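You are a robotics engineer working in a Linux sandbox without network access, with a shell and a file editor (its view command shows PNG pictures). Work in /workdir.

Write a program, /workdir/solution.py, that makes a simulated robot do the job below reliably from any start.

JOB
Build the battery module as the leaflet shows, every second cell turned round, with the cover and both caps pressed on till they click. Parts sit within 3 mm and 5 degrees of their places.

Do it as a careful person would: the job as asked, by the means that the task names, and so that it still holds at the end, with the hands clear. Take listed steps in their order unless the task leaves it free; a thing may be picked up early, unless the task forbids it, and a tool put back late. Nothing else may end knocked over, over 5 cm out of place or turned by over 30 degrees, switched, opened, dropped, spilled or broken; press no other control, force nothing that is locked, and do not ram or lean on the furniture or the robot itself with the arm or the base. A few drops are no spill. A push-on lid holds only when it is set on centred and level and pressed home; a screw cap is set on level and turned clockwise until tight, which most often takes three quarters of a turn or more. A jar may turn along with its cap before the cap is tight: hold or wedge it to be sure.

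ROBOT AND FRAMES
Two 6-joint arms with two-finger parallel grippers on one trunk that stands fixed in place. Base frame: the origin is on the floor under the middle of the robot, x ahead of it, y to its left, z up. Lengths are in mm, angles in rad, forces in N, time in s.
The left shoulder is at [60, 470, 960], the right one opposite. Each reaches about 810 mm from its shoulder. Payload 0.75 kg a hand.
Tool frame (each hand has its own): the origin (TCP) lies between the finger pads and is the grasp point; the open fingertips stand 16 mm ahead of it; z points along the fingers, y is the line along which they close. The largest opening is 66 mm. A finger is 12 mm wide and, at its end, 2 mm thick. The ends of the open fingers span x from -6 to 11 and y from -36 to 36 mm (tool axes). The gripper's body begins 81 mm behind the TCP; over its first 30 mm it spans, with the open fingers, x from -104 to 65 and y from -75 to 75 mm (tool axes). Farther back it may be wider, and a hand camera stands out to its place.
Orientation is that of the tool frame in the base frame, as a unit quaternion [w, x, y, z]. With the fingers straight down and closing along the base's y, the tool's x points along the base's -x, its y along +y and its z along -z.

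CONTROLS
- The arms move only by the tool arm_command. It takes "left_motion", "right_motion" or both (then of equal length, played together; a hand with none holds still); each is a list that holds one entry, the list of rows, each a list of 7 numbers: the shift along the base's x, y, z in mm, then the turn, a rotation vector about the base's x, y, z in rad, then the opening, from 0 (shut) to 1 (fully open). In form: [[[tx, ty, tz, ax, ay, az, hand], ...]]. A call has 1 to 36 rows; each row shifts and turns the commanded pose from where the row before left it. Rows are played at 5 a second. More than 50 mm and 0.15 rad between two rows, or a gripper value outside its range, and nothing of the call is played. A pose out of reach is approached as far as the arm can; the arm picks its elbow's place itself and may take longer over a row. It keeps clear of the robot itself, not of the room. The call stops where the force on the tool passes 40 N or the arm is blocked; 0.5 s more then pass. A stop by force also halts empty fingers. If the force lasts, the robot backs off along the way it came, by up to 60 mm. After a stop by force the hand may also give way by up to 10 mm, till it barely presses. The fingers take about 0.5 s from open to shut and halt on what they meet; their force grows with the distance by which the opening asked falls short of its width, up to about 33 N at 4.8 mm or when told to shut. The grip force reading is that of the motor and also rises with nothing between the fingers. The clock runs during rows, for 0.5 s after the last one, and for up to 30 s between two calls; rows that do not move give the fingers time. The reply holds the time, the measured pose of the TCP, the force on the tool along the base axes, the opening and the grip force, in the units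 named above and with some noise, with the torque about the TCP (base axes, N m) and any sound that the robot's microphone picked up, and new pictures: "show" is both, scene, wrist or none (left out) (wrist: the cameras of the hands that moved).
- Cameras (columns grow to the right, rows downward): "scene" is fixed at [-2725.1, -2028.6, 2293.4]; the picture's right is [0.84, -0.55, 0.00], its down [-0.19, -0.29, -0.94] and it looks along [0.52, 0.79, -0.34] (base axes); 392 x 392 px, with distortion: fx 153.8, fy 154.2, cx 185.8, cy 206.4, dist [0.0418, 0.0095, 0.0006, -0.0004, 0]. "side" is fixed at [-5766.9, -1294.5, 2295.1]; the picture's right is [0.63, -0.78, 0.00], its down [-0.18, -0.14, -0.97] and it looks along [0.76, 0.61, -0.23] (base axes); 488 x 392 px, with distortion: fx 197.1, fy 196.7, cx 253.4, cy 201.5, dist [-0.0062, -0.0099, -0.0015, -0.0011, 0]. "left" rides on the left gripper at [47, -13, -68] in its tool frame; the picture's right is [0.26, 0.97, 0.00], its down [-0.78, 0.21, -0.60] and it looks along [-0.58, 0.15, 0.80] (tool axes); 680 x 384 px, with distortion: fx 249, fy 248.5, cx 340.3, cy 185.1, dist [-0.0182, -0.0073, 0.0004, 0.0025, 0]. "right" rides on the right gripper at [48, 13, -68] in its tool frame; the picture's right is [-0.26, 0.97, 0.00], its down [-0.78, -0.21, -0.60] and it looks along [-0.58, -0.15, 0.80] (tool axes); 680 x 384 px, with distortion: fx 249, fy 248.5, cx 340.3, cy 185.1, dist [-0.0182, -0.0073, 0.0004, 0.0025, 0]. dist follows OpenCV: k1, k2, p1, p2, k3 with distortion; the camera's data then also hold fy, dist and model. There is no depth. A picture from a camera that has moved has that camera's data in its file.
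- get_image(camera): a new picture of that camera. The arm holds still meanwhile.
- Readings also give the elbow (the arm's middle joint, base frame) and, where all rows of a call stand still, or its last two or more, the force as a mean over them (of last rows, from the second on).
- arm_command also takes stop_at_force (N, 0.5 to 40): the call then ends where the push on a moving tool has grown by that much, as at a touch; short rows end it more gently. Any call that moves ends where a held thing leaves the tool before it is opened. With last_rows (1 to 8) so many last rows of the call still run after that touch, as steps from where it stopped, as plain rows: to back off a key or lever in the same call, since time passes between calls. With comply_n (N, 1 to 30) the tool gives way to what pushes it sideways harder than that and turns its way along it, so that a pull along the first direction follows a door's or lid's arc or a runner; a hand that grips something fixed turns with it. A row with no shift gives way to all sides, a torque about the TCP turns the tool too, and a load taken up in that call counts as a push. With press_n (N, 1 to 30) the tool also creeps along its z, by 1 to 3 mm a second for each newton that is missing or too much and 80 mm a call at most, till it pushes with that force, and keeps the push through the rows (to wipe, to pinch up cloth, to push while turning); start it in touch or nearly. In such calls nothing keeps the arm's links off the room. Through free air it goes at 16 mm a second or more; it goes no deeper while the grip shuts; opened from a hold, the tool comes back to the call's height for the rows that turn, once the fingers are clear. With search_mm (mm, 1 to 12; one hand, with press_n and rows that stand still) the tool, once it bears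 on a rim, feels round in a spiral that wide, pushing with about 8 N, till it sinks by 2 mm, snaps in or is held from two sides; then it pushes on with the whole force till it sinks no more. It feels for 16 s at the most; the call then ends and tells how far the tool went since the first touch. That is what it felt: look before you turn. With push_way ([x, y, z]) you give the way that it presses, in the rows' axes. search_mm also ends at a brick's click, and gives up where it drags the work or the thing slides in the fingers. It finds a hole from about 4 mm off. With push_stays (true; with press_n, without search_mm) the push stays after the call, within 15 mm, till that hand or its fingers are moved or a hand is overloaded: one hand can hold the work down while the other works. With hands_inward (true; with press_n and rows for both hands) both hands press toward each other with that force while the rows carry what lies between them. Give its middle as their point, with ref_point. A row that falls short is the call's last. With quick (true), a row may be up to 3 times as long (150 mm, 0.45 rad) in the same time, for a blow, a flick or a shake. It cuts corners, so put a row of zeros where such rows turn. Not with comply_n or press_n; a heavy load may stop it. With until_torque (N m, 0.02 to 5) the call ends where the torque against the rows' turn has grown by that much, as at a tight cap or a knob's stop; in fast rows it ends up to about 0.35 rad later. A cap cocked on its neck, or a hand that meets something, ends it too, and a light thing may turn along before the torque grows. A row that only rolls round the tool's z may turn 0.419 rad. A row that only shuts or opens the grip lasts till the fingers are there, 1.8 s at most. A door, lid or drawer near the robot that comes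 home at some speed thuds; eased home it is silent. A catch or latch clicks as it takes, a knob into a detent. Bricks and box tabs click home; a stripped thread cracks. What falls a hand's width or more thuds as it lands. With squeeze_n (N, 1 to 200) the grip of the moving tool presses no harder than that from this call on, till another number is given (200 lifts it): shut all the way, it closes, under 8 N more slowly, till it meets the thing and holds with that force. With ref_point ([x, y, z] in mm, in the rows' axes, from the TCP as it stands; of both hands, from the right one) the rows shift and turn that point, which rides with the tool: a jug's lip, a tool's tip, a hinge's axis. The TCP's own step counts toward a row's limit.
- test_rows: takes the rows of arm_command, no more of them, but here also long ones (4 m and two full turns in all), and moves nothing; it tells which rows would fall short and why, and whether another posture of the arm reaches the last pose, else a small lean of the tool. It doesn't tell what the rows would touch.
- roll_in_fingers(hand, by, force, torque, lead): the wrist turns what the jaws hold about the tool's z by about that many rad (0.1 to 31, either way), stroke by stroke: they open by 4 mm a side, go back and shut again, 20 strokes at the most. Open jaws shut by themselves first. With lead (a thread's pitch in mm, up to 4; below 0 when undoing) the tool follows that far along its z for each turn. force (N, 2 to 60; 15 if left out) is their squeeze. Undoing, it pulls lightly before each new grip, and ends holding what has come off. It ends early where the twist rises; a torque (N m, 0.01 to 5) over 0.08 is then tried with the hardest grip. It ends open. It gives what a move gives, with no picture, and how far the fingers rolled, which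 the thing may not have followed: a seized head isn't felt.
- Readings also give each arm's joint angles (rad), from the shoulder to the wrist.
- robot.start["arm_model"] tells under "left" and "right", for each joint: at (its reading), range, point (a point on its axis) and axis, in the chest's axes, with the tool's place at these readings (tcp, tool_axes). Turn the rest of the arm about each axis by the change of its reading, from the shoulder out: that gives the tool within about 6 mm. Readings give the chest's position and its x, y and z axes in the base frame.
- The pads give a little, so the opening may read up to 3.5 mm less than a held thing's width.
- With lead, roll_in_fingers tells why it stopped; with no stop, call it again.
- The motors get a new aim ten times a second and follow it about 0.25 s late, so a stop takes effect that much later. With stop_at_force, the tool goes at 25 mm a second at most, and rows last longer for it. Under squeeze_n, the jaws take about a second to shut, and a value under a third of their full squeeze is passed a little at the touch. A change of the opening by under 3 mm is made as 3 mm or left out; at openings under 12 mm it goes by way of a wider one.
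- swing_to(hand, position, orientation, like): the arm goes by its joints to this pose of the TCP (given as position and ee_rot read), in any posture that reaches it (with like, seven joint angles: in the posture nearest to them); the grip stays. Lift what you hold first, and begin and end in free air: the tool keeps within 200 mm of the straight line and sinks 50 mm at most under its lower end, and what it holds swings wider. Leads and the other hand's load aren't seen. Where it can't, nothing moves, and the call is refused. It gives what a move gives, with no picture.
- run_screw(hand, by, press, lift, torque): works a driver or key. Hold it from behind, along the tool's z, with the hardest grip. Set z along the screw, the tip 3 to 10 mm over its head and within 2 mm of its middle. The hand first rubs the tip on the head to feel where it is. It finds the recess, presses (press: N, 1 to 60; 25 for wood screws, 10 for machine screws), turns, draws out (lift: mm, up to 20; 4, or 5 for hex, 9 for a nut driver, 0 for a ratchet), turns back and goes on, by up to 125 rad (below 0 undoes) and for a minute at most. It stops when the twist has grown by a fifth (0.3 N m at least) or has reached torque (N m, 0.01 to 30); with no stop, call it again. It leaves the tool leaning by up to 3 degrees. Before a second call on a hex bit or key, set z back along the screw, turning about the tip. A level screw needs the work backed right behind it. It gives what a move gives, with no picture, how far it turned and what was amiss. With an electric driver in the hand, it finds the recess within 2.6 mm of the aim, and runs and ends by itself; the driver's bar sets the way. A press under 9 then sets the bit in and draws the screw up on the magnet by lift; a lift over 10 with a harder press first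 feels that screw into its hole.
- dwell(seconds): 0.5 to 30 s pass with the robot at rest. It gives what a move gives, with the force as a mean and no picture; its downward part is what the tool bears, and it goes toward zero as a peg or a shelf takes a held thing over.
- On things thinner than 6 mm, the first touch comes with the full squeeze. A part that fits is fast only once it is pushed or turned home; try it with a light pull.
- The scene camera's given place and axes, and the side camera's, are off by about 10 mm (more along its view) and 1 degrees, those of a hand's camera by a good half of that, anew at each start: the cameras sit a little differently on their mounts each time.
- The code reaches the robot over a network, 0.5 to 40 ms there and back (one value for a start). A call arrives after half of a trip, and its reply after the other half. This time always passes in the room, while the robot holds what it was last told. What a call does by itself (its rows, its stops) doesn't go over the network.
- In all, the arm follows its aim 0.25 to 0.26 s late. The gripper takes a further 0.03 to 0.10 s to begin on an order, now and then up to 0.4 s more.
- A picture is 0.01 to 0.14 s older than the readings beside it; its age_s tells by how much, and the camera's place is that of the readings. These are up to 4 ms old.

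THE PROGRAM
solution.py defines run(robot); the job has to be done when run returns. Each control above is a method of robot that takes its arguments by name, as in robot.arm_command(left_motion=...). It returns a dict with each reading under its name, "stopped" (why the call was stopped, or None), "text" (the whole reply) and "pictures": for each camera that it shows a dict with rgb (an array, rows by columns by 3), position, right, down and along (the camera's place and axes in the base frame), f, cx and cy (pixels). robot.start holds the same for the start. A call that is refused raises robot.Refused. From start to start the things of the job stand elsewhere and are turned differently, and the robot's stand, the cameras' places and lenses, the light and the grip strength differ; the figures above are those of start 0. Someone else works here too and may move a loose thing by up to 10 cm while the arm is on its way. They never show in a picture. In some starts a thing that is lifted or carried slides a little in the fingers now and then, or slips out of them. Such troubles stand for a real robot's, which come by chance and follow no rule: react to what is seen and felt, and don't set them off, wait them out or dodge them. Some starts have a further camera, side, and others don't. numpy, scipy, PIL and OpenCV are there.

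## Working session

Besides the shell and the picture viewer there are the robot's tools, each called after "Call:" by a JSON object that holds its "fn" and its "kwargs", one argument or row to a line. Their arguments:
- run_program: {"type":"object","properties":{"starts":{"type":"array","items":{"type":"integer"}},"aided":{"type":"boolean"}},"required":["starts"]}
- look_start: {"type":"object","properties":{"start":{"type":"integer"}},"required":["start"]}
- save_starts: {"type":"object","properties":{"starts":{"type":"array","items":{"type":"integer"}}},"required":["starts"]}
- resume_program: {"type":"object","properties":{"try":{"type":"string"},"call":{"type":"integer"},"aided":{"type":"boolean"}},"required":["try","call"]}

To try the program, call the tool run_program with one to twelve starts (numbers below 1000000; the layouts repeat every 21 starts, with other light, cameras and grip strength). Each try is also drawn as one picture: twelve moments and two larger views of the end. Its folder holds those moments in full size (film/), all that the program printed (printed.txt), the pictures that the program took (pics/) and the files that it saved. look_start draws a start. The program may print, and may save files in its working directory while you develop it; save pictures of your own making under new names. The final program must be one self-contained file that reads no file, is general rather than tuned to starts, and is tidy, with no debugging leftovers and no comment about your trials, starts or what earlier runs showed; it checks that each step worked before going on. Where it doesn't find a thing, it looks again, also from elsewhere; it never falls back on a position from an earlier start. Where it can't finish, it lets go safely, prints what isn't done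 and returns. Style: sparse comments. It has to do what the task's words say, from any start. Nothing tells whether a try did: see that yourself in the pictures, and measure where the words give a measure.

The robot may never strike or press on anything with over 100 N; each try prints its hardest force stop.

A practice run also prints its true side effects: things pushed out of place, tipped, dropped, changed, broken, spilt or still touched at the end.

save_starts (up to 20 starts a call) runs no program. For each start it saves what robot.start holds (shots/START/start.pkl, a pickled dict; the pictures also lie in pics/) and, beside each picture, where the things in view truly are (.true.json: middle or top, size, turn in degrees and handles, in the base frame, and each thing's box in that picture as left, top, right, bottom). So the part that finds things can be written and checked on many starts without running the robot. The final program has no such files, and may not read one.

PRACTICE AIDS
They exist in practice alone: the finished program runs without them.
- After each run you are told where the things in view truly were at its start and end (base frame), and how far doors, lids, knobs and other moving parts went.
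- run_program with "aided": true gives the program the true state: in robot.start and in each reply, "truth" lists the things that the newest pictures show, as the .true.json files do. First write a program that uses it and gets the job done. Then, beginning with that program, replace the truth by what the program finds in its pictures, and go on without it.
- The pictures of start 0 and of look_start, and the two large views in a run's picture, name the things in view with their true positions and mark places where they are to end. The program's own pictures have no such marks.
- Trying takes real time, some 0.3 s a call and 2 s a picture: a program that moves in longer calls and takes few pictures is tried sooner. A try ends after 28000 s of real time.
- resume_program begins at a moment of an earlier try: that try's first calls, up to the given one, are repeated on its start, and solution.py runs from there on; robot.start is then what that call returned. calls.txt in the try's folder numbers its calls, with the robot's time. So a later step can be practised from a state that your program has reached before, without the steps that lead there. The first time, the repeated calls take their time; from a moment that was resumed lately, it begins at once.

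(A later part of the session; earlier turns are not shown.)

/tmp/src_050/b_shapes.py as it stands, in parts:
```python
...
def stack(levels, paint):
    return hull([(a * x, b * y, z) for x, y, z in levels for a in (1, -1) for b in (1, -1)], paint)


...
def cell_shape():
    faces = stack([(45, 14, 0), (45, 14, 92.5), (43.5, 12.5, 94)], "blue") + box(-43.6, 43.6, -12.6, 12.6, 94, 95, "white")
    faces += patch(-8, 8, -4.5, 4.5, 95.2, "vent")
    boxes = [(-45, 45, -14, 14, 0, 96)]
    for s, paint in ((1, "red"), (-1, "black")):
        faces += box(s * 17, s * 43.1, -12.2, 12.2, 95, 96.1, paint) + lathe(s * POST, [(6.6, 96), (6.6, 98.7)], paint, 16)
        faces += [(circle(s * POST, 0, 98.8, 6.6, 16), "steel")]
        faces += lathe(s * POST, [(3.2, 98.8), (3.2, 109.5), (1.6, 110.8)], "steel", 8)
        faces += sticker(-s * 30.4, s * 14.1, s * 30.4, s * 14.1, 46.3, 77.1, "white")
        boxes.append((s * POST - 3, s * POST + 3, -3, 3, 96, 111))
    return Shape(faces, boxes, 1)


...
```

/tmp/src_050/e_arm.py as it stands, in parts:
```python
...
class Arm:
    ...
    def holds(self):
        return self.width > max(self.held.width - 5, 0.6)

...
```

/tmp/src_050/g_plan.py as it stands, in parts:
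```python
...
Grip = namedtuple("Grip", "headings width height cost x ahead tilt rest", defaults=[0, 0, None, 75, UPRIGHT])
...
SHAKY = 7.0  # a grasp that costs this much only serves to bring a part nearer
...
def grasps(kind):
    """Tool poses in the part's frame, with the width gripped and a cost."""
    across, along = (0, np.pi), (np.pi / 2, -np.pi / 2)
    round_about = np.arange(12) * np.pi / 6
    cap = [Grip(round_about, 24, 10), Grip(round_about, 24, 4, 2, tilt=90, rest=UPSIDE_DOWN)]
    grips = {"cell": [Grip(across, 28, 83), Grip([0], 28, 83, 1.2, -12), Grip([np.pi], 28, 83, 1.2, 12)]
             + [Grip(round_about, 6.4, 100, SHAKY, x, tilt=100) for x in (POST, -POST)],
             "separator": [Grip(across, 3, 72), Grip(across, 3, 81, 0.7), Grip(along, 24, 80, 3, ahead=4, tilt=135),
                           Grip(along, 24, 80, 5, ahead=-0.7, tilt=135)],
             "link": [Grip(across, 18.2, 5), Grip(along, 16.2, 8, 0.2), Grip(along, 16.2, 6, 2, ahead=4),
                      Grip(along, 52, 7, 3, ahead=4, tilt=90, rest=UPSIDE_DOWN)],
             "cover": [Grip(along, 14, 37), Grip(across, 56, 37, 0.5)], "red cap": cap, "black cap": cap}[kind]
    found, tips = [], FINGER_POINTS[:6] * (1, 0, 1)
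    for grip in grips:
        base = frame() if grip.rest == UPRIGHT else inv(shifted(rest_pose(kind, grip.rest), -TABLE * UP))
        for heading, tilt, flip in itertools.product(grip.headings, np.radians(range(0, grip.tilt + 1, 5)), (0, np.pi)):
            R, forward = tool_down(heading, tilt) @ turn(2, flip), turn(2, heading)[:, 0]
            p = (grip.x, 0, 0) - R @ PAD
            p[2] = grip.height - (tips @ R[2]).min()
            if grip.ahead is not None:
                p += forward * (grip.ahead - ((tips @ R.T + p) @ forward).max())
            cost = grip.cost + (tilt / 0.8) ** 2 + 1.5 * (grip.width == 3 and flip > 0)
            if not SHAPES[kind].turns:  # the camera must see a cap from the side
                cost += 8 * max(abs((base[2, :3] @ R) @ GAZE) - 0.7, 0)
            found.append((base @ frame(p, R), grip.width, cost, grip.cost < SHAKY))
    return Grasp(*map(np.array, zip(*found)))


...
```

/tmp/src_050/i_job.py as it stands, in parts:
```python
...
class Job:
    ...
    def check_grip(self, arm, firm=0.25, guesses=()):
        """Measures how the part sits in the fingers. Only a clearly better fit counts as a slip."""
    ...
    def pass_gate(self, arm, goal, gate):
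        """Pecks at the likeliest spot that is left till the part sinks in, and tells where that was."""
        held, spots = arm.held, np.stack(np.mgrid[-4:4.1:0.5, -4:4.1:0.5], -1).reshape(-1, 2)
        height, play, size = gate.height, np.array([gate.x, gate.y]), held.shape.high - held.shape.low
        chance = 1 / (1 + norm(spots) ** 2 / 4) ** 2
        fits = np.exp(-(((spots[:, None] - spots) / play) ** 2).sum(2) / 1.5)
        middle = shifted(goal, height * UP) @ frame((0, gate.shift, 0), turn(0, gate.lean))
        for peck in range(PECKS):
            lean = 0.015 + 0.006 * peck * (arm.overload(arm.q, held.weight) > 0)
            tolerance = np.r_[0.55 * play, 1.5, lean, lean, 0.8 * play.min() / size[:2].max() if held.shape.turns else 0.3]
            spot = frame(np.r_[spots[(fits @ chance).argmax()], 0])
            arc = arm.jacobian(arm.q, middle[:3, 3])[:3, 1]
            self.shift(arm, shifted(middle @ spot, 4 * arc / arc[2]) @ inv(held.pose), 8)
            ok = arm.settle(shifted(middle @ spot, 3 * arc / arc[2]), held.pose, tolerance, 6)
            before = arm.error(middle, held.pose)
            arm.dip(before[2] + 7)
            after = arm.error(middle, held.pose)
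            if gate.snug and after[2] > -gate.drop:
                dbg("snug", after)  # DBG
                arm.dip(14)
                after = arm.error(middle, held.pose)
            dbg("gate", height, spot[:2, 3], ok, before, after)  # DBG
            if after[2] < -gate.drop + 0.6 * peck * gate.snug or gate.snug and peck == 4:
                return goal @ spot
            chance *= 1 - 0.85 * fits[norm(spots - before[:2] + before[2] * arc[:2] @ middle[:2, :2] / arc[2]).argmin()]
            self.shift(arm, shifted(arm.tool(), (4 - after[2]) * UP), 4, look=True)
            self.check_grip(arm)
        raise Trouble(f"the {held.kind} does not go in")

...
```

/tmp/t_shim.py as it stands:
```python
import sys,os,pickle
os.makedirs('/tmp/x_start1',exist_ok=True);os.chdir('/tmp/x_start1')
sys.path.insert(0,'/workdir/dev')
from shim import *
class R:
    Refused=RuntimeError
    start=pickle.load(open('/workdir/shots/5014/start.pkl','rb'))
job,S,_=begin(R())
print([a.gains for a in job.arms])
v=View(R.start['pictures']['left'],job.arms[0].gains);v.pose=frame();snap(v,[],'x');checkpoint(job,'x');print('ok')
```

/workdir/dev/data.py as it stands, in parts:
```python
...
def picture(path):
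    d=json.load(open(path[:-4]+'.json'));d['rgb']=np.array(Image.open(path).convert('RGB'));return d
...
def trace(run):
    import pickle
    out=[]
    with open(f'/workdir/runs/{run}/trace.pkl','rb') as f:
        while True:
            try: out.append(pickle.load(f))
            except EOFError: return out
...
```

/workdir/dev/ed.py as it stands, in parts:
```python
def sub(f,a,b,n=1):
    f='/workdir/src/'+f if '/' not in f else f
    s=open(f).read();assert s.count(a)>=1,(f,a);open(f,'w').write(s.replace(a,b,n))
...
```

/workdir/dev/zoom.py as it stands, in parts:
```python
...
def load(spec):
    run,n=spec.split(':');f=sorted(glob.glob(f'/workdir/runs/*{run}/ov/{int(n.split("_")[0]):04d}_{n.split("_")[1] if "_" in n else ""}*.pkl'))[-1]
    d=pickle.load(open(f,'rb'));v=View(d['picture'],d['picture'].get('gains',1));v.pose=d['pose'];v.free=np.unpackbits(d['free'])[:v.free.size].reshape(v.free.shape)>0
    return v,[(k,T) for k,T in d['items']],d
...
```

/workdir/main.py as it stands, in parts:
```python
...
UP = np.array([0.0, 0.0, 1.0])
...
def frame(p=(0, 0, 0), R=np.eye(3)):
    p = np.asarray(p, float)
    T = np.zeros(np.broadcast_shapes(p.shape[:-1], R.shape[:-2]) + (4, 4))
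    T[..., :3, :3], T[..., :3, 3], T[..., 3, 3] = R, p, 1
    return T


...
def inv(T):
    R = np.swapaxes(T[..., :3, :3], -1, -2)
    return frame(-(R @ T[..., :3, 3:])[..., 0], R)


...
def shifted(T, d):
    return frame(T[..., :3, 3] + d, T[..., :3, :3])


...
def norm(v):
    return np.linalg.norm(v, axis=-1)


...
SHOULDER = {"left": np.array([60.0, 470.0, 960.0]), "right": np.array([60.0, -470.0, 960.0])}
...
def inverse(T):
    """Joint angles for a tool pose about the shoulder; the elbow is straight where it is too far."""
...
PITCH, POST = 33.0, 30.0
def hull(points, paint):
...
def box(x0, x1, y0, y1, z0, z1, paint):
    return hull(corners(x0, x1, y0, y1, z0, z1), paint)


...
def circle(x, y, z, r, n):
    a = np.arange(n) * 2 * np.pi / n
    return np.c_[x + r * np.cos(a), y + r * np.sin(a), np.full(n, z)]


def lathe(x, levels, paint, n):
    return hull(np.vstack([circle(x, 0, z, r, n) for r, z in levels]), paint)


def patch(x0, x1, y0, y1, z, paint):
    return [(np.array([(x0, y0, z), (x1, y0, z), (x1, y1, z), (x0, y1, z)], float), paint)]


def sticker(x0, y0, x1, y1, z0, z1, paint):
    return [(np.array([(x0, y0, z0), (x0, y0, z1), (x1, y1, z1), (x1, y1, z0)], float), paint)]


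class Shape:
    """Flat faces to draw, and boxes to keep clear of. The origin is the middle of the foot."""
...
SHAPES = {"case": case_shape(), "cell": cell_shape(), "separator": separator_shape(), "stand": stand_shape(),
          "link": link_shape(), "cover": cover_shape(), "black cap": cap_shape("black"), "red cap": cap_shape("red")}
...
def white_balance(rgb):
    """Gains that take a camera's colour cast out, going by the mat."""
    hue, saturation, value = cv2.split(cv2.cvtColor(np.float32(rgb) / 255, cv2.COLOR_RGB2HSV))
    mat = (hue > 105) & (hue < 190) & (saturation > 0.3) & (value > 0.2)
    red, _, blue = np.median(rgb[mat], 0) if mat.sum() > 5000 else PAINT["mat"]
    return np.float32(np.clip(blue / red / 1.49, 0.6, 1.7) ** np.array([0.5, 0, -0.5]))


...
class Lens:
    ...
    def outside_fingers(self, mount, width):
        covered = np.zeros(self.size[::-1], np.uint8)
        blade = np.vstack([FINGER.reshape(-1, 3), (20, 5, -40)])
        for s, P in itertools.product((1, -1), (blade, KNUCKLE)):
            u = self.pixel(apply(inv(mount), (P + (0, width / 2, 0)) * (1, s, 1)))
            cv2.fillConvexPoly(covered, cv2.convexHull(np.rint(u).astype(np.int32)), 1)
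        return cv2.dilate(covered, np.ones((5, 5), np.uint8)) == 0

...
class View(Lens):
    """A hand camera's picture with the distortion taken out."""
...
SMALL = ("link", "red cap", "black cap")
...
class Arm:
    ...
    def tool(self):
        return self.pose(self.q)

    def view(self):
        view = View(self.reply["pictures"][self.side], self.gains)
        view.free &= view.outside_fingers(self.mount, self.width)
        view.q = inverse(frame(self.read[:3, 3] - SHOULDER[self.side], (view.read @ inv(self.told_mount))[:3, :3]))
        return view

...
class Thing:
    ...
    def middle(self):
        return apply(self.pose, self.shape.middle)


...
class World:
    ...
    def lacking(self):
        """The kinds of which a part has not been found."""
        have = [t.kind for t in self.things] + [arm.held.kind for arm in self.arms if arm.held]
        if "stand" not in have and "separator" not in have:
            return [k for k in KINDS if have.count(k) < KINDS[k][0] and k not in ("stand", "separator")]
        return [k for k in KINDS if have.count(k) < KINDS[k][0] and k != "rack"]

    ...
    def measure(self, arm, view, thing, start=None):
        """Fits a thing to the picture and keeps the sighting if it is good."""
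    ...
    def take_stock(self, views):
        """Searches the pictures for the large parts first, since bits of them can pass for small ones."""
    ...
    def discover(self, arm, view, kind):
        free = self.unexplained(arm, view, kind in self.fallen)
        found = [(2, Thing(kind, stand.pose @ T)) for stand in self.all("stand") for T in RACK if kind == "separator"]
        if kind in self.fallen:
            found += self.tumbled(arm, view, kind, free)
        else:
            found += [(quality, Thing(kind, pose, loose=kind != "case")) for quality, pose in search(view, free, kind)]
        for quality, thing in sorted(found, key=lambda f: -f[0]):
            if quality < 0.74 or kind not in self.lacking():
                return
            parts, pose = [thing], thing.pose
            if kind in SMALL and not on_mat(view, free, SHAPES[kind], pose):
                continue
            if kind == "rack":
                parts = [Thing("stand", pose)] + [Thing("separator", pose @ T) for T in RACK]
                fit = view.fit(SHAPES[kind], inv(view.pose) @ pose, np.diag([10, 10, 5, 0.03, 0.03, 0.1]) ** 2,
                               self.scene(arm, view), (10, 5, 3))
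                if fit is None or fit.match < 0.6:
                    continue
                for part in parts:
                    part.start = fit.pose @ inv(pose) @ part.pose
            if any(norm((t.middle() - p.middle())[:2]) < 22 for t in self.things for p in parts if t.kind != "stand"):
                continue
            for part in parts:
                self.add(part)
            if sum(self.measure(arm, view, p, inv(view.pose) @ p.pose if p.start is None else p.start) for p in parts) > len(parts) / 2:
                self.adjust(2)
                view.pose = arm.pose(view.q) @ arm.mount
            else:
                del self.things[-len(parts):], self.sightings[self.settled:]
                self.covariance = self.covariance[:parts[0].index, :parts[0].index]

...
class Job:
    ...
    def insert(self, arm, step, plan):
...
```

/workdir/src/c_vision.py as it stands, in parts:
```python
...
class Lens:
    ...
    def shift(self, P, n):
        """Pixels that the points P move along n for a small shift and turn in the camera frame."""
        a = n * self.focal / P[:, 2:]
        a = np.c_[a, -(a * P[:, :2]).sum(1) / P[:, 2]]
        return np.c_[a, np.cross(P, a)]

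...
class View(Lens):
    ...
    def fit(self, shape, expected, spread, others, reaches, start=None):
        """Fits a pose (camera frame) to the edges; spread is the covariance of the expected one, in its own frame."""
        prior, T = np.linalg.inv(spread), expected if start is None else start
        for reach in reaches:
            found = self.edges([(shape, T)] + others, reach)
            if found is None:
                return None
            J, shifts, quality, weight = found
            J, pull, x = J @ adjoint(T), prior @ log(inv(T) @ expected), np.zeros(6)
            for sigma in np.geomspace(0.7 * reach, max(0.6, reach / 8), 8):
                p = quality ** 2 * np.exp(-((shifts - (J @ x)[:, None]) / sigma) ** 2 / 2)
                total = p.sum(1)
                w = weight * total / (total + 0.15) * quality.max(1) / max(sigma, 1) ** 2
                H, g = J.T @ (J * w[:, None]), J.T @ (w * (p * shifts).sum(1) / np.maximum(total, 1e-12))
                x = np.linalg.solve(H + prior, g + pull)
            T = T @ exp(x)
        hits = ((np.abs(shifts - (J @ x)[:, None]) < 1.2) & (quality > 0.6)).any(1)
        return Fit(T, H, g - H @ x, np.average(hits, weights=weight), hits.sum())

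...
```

View /tmp/m.png

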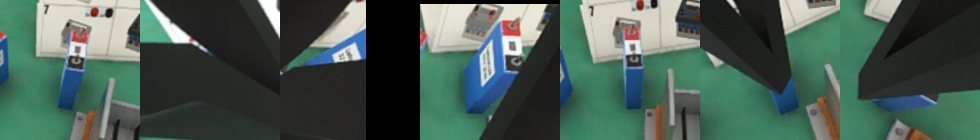

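```bash
cd /workdir/dev; cat > t_stock.py <<'E'
"""replays the surveys of logged runs: t_stock.py 044 050"""
import sys;sys.path.insert(0,'/workdir/dev')
from data import *
import main,json
main.dbg=lambda *a:None
for d in sorted(sum([glob.glob(f'/workdir/runs/{r}*') for r in sys.argv[1:]],[])):
    cks=sorted(glob.glob(d+'/ck/*'))
    if not cks: continue
    n,job=pickle.load(open(cks[0],'rb'));tr=trace(d.split('/')[-1])
    truth=[]
    for f in sorted(glob.glob(d+'/ov/*_see.pkl'))[:1]: truth=pickle.load(open(f,'rb'))['truth']
    old=[(t.kind,t.middle()) for t in job.world.things]
    views=[]
    pics=[p for p in sorted(glob.glob(d+'/pics/*.png')) if p.endswith(('left.png','right.png')) and '/000_' not in p][:14]
    for arm in job.arms:
        arm.errors=np.zeros(18);arm.gains=white_balance(picture(d+f'/pics/000_{arm.side}.png')['rgb'])
    for p in pics:
        arm=job.arms['right' in p.split('/')[-1]];v=View(picture(p),arm.gains);v.free&=v.outside_fingers(arm.mount,66)
        Tt=v.read@inv(arm.told_mount);v.q=inverse(frame(Tt[:3,3]-SHOULDER[arm.side],Tt[:3,:3]));views.append((arm,v))
    W=World(job.arms);W.take_stock(views)
    new=[(t.kind,t.middle()) for t in W.things]
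    diff=lambda A,B:[(k,np.round(p[:2]).tolist()) for k,p in A if not any(k==j and norm(p-q)<15 for j,q in B)]
    print(d.split('/')[-1],'lacking',W.lacking(),'+',diff(new,old),'-',diff(old,new),flush=True)
E
python3 - <<'E'
from ed import *
sub('f_world.py','''            if quality < 0.74 or kind not in self.lacking():
                return
''','''            if quality < (0.74 if kind in SMALL or kind in self.fallen else 0.67) or kind not in self.lacking():
                return
''')
sub('f_world.py','''            if sum(self.measure(arm, view, p, inv(view.pose) @ p.pose if p.start is None else p.start) for p in parts) > len(parts) / 2:
''','''            fitting = [p for p in parts if self.measure(arm, view, p, inv(view.pose) @ p.pose if p.start is None else p.start)]
            if sum(quality > 0.74 or view.measured[p] > 0.8 for p in fitting) > len(parts) / 2:
''')
E
python3 build.py; time python3 t_stock.py 050 044 045
```

```text
044_start2016 lacking [] + [] - []
044_start2017 lacking [] + [] - []
044_start2018 lacking [] + [] - []
044_start2019 lacking [] + [] - []
044_start2020 lacking [] + [] - []
044_start2021 lacking [] + [] - []
044_start2026 lacking [] + [] - []
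044_start2034 lacking [] + [] - []
045_start2106 lacking [] + [] - []
045_start2107 lacking [] + [] - []
045_start2108 lacking [] + [] - []
045_start2109 lacking [] + [] - []
045_start2111 lacking [] + [('cell', [676.0, -125.0])] - []
045_start2112 lacking [] + [('stand', [433.0, -252.0])] - []
045_start2113 lacking [] + [] - []
045_start2114 lacking [] + [] - []
050_start2031 lacking [] + [] - []
050_start2032 lacking ['stand'] + [('cell', [688.0, 105.0])] - [('stand', [580.0, -241.0])]
050_start2033 lacking [] + [('cell', [616.0, 120.0])] - []
050_start2035 lacking [] + [] - []
050_start2036 lacking [] + [('cell', [654.0, -149.0])] - []
050_start2107 lacking [] + [] - []
050_start5014 lacking ['stand'] + [('cell', [688.0, 105.0]), ('separator', [580.0, -240.0]), ('link', [501.0, -427.0]), ('link', [412.0, -312.0])] - [('separator', [548.0, -291.0])]
050_start5028 lacking [] + [] - []
real	2m49.848s
user	3m42.202s
sys	0m8.158s
```

```bash
cd /workdir/dev; python3 - <<'E'
from ed import *
sub('f_world.py','''(0.74 if kind in SMALL or kind in self.fallen else 0.67)''','''(0.67 if kind in {"cell", "cover"} - self.fallen else 0.74)''')
E
python3 build.py; python3 t_stock.py 050_start2032 050_start5014; grep -v " gate \| lean \|at pick" ../runs/050_start2032/log.txt | sed -n '/^1[3-9][0-9] /p;/^2[0-3][0-9] /p' | cut -c1-170
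```

```text
050_start2032 lacking [] + [('cell', [688.0, 104.0])] - []
050_start5014 lacking [] + [('cell', [687.0, 105.0]), ('stand', [580.0, -241.0]), ('separator', [580.0, -240.0]), ('link', [501.0, -427.0]), ('link', [412.0, -312.0])] - []
133 moved
133 == cell 4 t=434 cpu=48 360MB
133 pick cell 4 left (594.1 206.0 740.0) cost 7.6 0 8 False tilt 25 28.00 over 1.2 q2 1.25 
140 width 27.70 [0.4 0.0 -1.0 | -0.0 0.1 0.3]
140 draw in [2, 30, 4, 10] aside 0.00 (0.7 1.2) (0.6 1.5)
142 drawn [0.2 -0.4 -0.1 | 0.0 -0.3 -0.1] (7.9 -5.5 -5.8)
143 grip 0.95 519 [0.4 0.4 0.3 | 0.3 -0.3 0.1] 27.70
143 == cell 4 t=460 cpu=51 361MB
143 place cell 4 (320.0 -25.0 740.0) cost 6.6 0 False over 0.0 q2 1.52
144   # arm_command heard: thud | stopped in row 34 (left hand): the held thing left the tool; the commanded pose is now the measured one
144 TROUBLE stopped in row 34 (left hand): the held thing left the tool; the commanded pose is now the measured 
144 DROPPED cell (320.7 -29.7 787.2)
147 hunt cell (320.0 -30.0) True
147 == cell 4 t=472 cpu=54 361MB
147 pick cell 4 left (341.4 -32.2 754.1) cost 3.6 0 6 False tilt 55 6.40 over 0.0 q2 1.42 LYING
152 TROUBLE the cell does not show as expected
152 == cell 4 t=491 cpu=56 361MB
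152 pick cell 4 left (340.8 -32.7 753.7) cost 3.7 0 6 False tilt 45 6.40 over 0.0 q2 1.43 LYING
160 width 12.40 [-0.6 1.4 0.4 | 0.2 0.1 0.2]
163 TROUBLE the cell slipped out
163 == cell 4 t=522 cpu=58 361MB
165 hunt cell (315.0 50.0) True
165 pick cell 4 left (284.6 46.3 754.1) cost 1.2 0 6 False tilt 50 6.40 over 0.0 q2 1.88 LYING
171 TROUBLE the cell does not show as expected
171 == cell 4 t=552 cpu=62 361MB
171 pick cell 4 left (284.5 46.2 753.9) cost 1.3 0 6 False tilt 45 6.40 over 0.0 q2 1.89 LYING
178 width 12.40 [0.1 0.9 -0.3 | 0.1 0.1 -0.4]
182 TROUBLE the cell slipped out
182 == cell 4 t=592 cpu=63 361MB
184 hunt cell (315.0 35.0) True
184 pick cell 4 right (318.9 -3.9 740.0) cost 5.0 -0.15 26 True tilt 50 28.00 over 0.8 q2 1.07 
193 width 27.70 [1.6 -0.1 -1.3 | 0.1 -0.3 0.4]
193 draw in [2, 30, 4, 8] aside 0.00 (0.9 1.1) (0.8 1.3)
196 drawn [-1.0 -0.3 -0.3 | -0.1 0.3 0.2] (5.6 4.7 -6.1)
197 grip 0.70 274 [0.9 -0.4 0.7 | -0.4 -0.9 0.7] 27.70
197 == cell 4 t=645 cpu=71 368MB
197 place cell 4 (552.7 -51.9 753.1) cost 2.6 15.50 True over 1.8 q2 1.04
199 == above t=662 cpu=72 368MB
199 grip 0.65 285 [0.0 0.0 0.0 | 0.0 0.0 -0.0] 27.70
204 grip 0.73 315 [-0.0 -0.0 -0.1 | -0.0 -0.0 -0.0] 27.70
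208 snug [0.7 0.1 -2.8 | 0.3 -0.4 -0.1]
210 grip 0.40 172 [-0.7 -0.3 0.1 | -0.2 0.5 0.0] 27.70
210 TROUBLE the cell does not show in the fingers
211 == cell 4 t=690 cpu=77 368MB
212 slip? 0.40 0.53
212 grip 0.53 226 [-2.8 2.3 0.9 | 0.2 1.4 -2.3] 27.70
220 snug [-2.3 0.8 -1.0 | 1.6 -0.3 -0.7]
222 slip? 0.26 0.46
222 grip 0.46 184 [-0.6 0.1 -0.9 | 0.2 0.5 -0.5] 27.70
228 snug [-1.0 -1.7 3.5 | 2.3 -0.9 -0.4]
230 slip? 0.35 0.49
230 slip? 0.49 0.51
230 grip 0.51 200 [-0.6 -1.5 -0.0 | -0.1 0.8 1.5] 27.70
238 snug [-0.9 -0.0 -1.7 | 2.3 -0.8 -0.4]
```

```bash
cd /workdir/dev; grep -v " lean \|at pick" ../runs/050_start2032/log.txt | sed -n '/^2[0-7][0-9] /p' | cut -c1-150 | sed -n '1,8p;18,44p'; python3 - <<'E'
from PIL import Image
import numpy as np,glob
t=[]
for n in (197,204,210,222):
    im=np.array(Image.open(f'/workdir/runs/050_start2032/ov/{n:04d}_grip.jpg'))
    t.append(np.vstack([im[:,190:490],im[:,680+190:680+490]]))
Image.fromarray(np.hstack(t)).resize((1020,653)).save('/tmp/m.png')
E
```

```text
201 gate 95 (0.0 0.0) True [0.6 0.2 2.0 | 0.1 -0.2 -0.1] [2.7 -0.4 -9.2 | 0.7 -0.9 0.4]
203 gate 56 (0.0 0.0) True [-0.0 -0.5 4.1 | -0.1 0.0 -0.0] [1.3 0.8 -1.5 | 0.2 -0.4 0.1]
204 grip 0.73 315 [-0.0 -0.0 -0.1 | -0.0 -0.0 -0.0] 27.70
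206 gate 56 (-0.5 -0.5) True [-0.4 -1.7 3.4 | 0.0 -0.0 0.1] [-0.3 0.4 -3.8 | 0.4 -0.3 -0.1]
208 snug [0.7 0.1 -2.8 | 0.3 -0.4 -0.1]
209 gate 18 (0.0 0.0) True [-0.1 -0.6 2.5 | 0.1 -0.1 0.0] [-0.9 -0.7 -3.4 | 0.1 0.0 -0.1]
210 grip 0.40 172 [-0.7 -0.3 0.1 | -0.2 0.5 0.0] 27.70
210 TROUBLE the cell does not show in the fingers
230 slip? 0.35 0.49
230 slip? 0.49 0.51
230 grip 0.51 200 [-0.6 -1.5 -0.0 | -0.1 0.8 1.5] 27.70
238 snug [-0.9 -0.0 -1.7 | 2.3 -0.8 -0.4]
239 gate 18 (0.0 -0.5) False [-0.7 -0.9 2.6 | 2.0 -0.8 -0.3] [-1.3 0.0 -1.9 | 2.5 -0.6 -0.3]
240 slip? 0.43 0.53
240 grip 0.53 211 [-0.7 -1.1 -0.3 | -0.5 0.7 0.5] 27.70
246 snug [0.0 -0.7 -2.0 | 2.6 -0.7 -0.4]
247 gate 18 (0.5 -2.0) False [0.1 -2.8 3.1 | 2.1 -0.5 -0.3] [-0.9 -1.4 -1.8 | 2.8 -0.4 -0.2]
247 end [-1.4 1.2 16.1 | 4.1 -0.4 -0.2] (3.4 2.6 0.8)
251 placed 0.56 0.46 0.01 -0.04 true (1.0 -0.5 0.0)
251 == cell 4 t=763 cpu=89 368MB
251 == separator 1 t=763 cpu=89 368MB
251 pick separator 1 right (579.0 -241.0 746.0) cost 5.4 0 8 True tilt 75 3 over 0.0 q2 1.49 
259 width 2.10 [-0.5 -0.2 -0.6 | -0.0 -0.0 -0.3]
260 grip 0.98 177 [1.3 -0.4 -0.2 | -0.2 -0.5 -0.4] 2.10
260 == separator 1 t=787 cpu=95 368MB
260 place separator 1 (552.5 30.9 773.0) cost 2.5 26 True over 0.0 q2 0.76
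262 == above t=800 cpu=95 368MB
262 grip 0.97 178 [-0.6 0.3 0.1 | 0.1 0.4 -0.0] 2.10
264 gate 76.50 (0.0 0.0) True [-1.5 -0.2 3.3 | -0.2 -0.0 0.0] [0.4 0.5 -9.3 | 0.6 -0.8 0.1]
267 gate 36 (0.0 0.0) True [0.8 0.4 3.1 | -0.1 -0.4 0.1] [1.5 1.2 -4.0 | 0.3 -0.6 0.1]
268 end [1.6 -1.3 21.4 | 0.0 -0.1 0.0] (1.2 2.5 -1.8)
272 placed 0.09 0.55 0.01 -0.40 true (-1.0 1.0 0.0)
272 == separator 1 t=830 cpu=97 368MB
272 == separator 2 t=830 cpu=97 368MB
272 pick separator 2 right (608.4 -188.8 746.1) cost 3.3 0 8 True tilt 55 3 over 0.0 q2 1.11 
```

View /tmp/m.png

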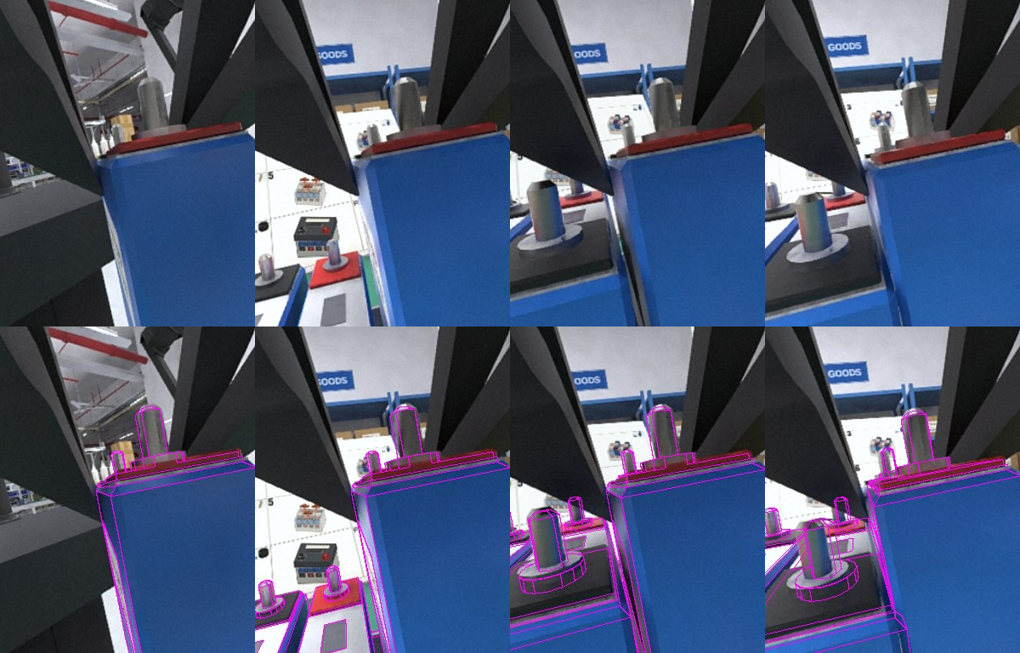

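```bash
cd /workdir/dev; cat > t_cellshape.py <<'E'
from zoom import *
import main
def cell(c,top=1.5,X=45,Y=14,Z=94):
    pts=[(a*x,b*y,z) for a in(1,-1) for b in(1,-1) for x,y,z in ((X,Y-c,0),(X-c,Y,0),(X,Y-c,Z-top),(X-c,Y,Z-top),(X-top,Y-top,Z))]
    faces = hull(pts,"blue") + box(-43.6, 43.6, -12.6, 12.6, 94, 95, "white")
    faces += patch(-8, 8, -4.5, 4.5, 95.2, "vent")
    for s, paint in ((1, "red"), (-1, "black")):
        faces += box(s * 17, s * 43.1, -12.2, 12.2, 95, 96.1, paint) + lathe(s * POST, [(6.6, 96), (6.6, 98.7)], paint, 16)
        faces += [(circle(s * POST, 0, 98.8, 6.6, 16), "steel")]
        faces += lathe(s * POST, [(3.2, 98.8), (3.2, 109.5), (1.6, 110.8)], "steel", 8)
        faces += sticker(-s * 30.4, s * 14.1, s * 30.4, s * 14.1, 46.3, 77.1, "white")
    return Shape(faces, [(0,1,0,1,0,1)], 1)
D=[]
for f in sorted(glob.glob('/workdir/runs/0[45][40]_*/ov/*_grip.pkl')):
    if pickle.load(open(f,'rb'))['items'][0][0]=='cell': D.append(f)
D=D[::4]+[f for f in D if '050_start2032/ov/02' in f]
L=[load(f.split('/')[-3]+':'+f.split('/')[-1][:9]) for f in D];print(len(L))
for name,sh in (('now',SHAPES['cell']),('c1.5',cell(1.5)),('c2',cell(2,2)),('c1',cell(1,1))):
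    m=[]
    for v,items,d in L:
        fit=v.fit(sh,items[0][1],np.diag([1,1,1,.02,.02,.02])**2,[(SHAPES[k],T) for k,T in items[1:] if k],(10,5,3));m.append((fit.match,fit.hits) if fit else (0,0))
    m=np.array(m);print(name,m.mean(0).round(3),np.percentile(m[:,0],[5,25,50]).round(2),m[-7:,0].round(2))
E
python3 t_cellshape.py
```

```text
65
now [  0.79 409.15] [0.5  0.66 0.88] [0.93 0.73 0.4  0.5  0.43 0.53 0.51]
c1.5 [  0.81 427.31] [0.51 0.71 0.88] [0.94 0.79 0.46 0.54 0.47 0.5  0.54]
c2 [  0.78 403.21] [0.43 0.66 0.88] [0.96 0.66 0.36 0.44 0.4  0.43 0.46]
c1 [  0.79 421.83] [0.46 0.67 0.84] [0.87 0.68 0.43 0.52 0.41 0.45 0.47]
```

```bash
cd /workdir/dev; python3 - <<'E'
from ed import *
sub('b_shapes.py','''    faces = stack([(45, 14, 0), (45, 14, 92.5), (43.5, 12.5, 94)], "blue") + box(-43.6, 43.6, -12.6, 12.6, 94, 95, "white")
    faces += patch(-8, 8, -4.5, 4.5, 95.2, "vent")
''','''    faces = stack([(45, 12.5, 0), (43.5, 14, 0), (45, 12.5, 92.5), (43.5, 14, 92.5), (43.5, 12.5, 94)], "blue")
    faces += box(-43.6, 43.6, -12.6, 12.6, 94, 95, "white") + patch(-8, 8, -4.5, 4.5, 95.2, "vent")
''')
sub('c_vision.py','''        hits = ((np.abs(shifts - (J @ x)[:, None]) < 1.2) & (quality > 0.6)).any(1)
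''','''        tolerance = np.maximum(0.33 * norm(J[:, :3]), 1.2)[:, None]
        hits = ((np.abs(shifts - (J @ x)[:, None]) < tolerance) & (quality > 0.6)).any(1)
''')
sub('i_job.py','''            self.shift(arm, shifted(arm.tool(), (4 - after[2]) * UP), 4, look=True)
            self.check_grip(arm)
''','''            self.shift(arm, shifted(arm.tool(), (4 - after[2]) * UP), 4, look=not gate.snug)
            if not gate.snug:
                self.check_grip(arm)
''')
E
python3 build.py; python3 t_cellshape.py | head -2; cat ../src/h_steps.py; cat t_slip.py | head -30
```

```text
65
now [  0.83 437.09] [0.56 0.74 0.87] [0.94 0.83 0.49 0.56 0.51 0.56 0.6 ]
# ---------------------------------------------------------------- the leaflet's steps

FLOOR, RIB, WASHER, COVER, HOLE = 5.0, 25.0, 104.0, 92.2, 27.0
# A narrow on a part's way down: its height over the seat, the play along x and y, the drop that shows it is passed,
# and the shift along y and lean with which to meet it. In a snug one the part rubs, and may be let go to find its way.
Gate = namedtuple("Gate", "height x y drop shift lean snug", defaults=[3.5, 0, 0, False])
GATES = {"cell": [Gate(95, 3.0, 2.4), Gate(56, 2.6, 2.4), Gate(18, 2.6, 1.3, snug=True)],
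         "cell by the wall": [Gate(95, 3.0, 2.2, 3.5, -1.6, 0.015), Gate(56, 2.6, 2.2, 3.5, -0.8, 0.02),
                              Gate(18, 2.6, 1.4, 3.5, 0.5, 0.022, True)],
         "separator": [Gate(76.5, 3.0, 1.2), Gate(36, 2.8, 2.0)], "link": [Gate(12, 1.6, 1.6)],
         "cover": [Gate(8.2, 1.0, 2.0, 2.8)], "red cap": [Gate(6, 1.2, 1.2, 2.3)], "black cap": [Gate(6, 1.2, 1.2, 2.3)]}
CLICKING = ("cover", "red cap", "black cap")
HARDEST = {"cell": 16, "separator": 7, "link": 23}
TOPS = {"cell": 95.0, "separator": 93.2, "link": 16.0, "cover": 51.0, "red cap": 22.0, "black cap": 22.0}


class Step:
    """A part's place in the case's frame, and how far above it the fingers may let go.

    A part that sits on others follows them where they are a little off.
    """

    def __init__(self, name, kind, x, y, z, yaw, lifts=(0,), leans=(0,), on=()):
        self.name, self.kind, self.pose, self.lifts, self.leans, self.on = name, kind, planar(x, y, z, yaw), lifts, leans, on
        self.gates, self.thing, self.done = GATES[kind], None, False

    def place(self, world):
        return world.all("case")[0].pose @ self.pose

    def seat(self, world):
        place, shift = self.place(world), np.zeros(3)
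        for step in self.on:
            point = np.r_[self.pose[0, 3], step.pose[1, 3] if len(self.on) > 1 else self.pose[1, 3], self.pose[2, 3]]
            shift += apply(step.thing.pose @ inv(step.pose), point) - apply(place @ inv(self.pose), point)
        return shifted(place, np.clip(shift / max(len(self.on), 1), -2.5, 2.5) * (1, 1, 0))

    def goals(self, world):
        """The poses that would do, with a cost for those that lean."""
        turns = SHAPES[self.kind].turns or 12
        return [(self.seat(world) @ frame(R=turn(2, k * 2 * np.pi / turns) @ turn(0, a) @ turn(1, b)), 12 * (abs(a) + abs(b)))
                for k in range(turns) for a in self.leans for b in self.leans]

    def offset(self, world):
        """How far the part is from its place, in mm and rad, and how far it stands proud of it."""
        T = inv(self.place(world)) @ self.thing.pose
        yaw, turns = np.arctan2(T[1, 0], T[0, 0]), self.thing.shape.turns
        T = T @ planar(0, 0, 0, (wrap(yaw * turns) / turns if turns else 0) - yaw)
        shift = apply(T, self.thing.shape.middle) - self.thing.shape.middle
        return norm(shift), norm(rotvec(T[:3, :3])), shift[2]


def leaflet_steps():
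    slot = {k: (2.5 - k) * PITCH for k in (1, 2, 3, 4)}
    cells = {k: Step(f"cell {k}", "cell", 0, slot[k], FLOOR, 0 if k % 2 else np.pi, (0, 4, 8, 11, 14, 15.5)) for k in (1, 3, 2, 4)}
    cells[1].gates = cells[4].gates = GATES["cell by the wall"]
    separators = [Step(f"separator {k}", "separator", 0, (2 - k) * PITCH, RIB, 0, (0, 4, 8, 14, 20, 26)) for k in (1, 2, 3)]
    links = [Step(f"link {k}-{k + 1}", "link", POST if k % 2 else -POST, (2 - k) * PITCH, WASHER, np.pi / 2,
                  (0, 3, 5, 7), (0, -0.14, 0.14), (cells[k], cells[k + 1])) for k in (1, 3, 2)]
    cover = Step("cover", "cover", 0, 0, COVER, 0)
    caps = [Step(kind, kind, -POST, slot[k], COVER + HOLE, 0, on=(cover,)) for kind, k in (("black cap", 1), ("red cap", 4))]
    return [*cells.values(), *separators, *links, cover, *caps]
"""replay of the slip decisions in logged runs: t_slip.py 041 043 .."""
import sys;sys.path.insert(0,'/workdir/dev')
from zoom import *
import re
for run in sorted(sum([glob.glob(f'/workdir/runs/{r}_*') for r in sys.argv[1:]],[])):
    L=open(run+'/log.txt').read().split('\n');prev=None
    calls=sorted({int(l.split()[0]) for l in L if ' slip? ' in l})
    for n in calls:
        k0=max(i for i,l in enumerate(L) if ' slip? ' in l and int(l.split()[0])==n)
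        g=[l for l in L[k0:] if ' grip ' in l][0]
        first=[l for l in L if ' slip? ' in l and int(l.split()[0])==n][0]
        before=[l for l in L[:k0] if ' grip ' in l or ' width ' in l][-1]
        v,items,d=load(f'{run.split("/")[-1]}:{n}_grip');k,T=items[0]
        x=np.array(re.findall(r'-?\d+\.\d+',g[g.index('['):g.index(']')]),float);x[3:]=np.radians(x[3:])
        T0=T@inv(exp(x));others=[(SHAPES[a],b) for a,b in items[1:] if a]
        f0=v.fit(SHAPES[k],T0,np.diag([.2,.2,.2,.005,.005,.005])**2,others,(3,));f1=v.fit(SHAPES[k],T,np.diag([.2,.2,.2,.005,.005,.005])**2,others,(3,))
        c=[t for t in d['truth'] if KIND.get(t['name'])==k];mid=apply(d['pose']@T,SHAPES[k].middle);mid0=apply(d['pose']@T0,SHAPES[k].middle)
        m=min(c,key=lambda t:norm(t['centre']-mid)) if c else None
        tilt=lambda T:np.degrees(np.arccos(abs((d['pose']@T)[2,2])))
        print(run[-8:],n,k[:9],'first' if 'width' in before else 'later',first.split()[2],'old',f0 and '%.2f/%d'%(f0.match,f0.hits),'new',f1 and '%.2f/%d'%(f1.match,f1.hits),'d %.1f'%norm(mid-mid0),m and 'dz %.1f->%.1f tilt %.0f->%.0f true %s'%((mid0-m['centre'])[2],(mid-m['centre'])[2],tilt(T0),tilt(T),m.get('tilt')))
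```

```bash
cd /workdir/dev; python3 - <<'E'
from ed import *
sub('g_plan.py','Grip(round_about, 6.4, 100, SHAKY','Grip(round_about, 6.4, 101, SHAKY')
sub('e_arm.py','''        return self.width > max(self.held.width - 5, 0.6)''','''        return self.width > max((self.held.width - 5) * self.held.firm, 0.6)''')
E
python3 build.py; Q=1 python3 fake.py plain 0:1 2019; python3 /tmp/t_shim.py; cd ..; rm -rf /tmp/src_051; cp -r src /tmp/src_051
```

```text
[array([1.06, 1.  , 0.95], dtype=float32), array([1., 1., 1.], dtype=float32)]
ok
```

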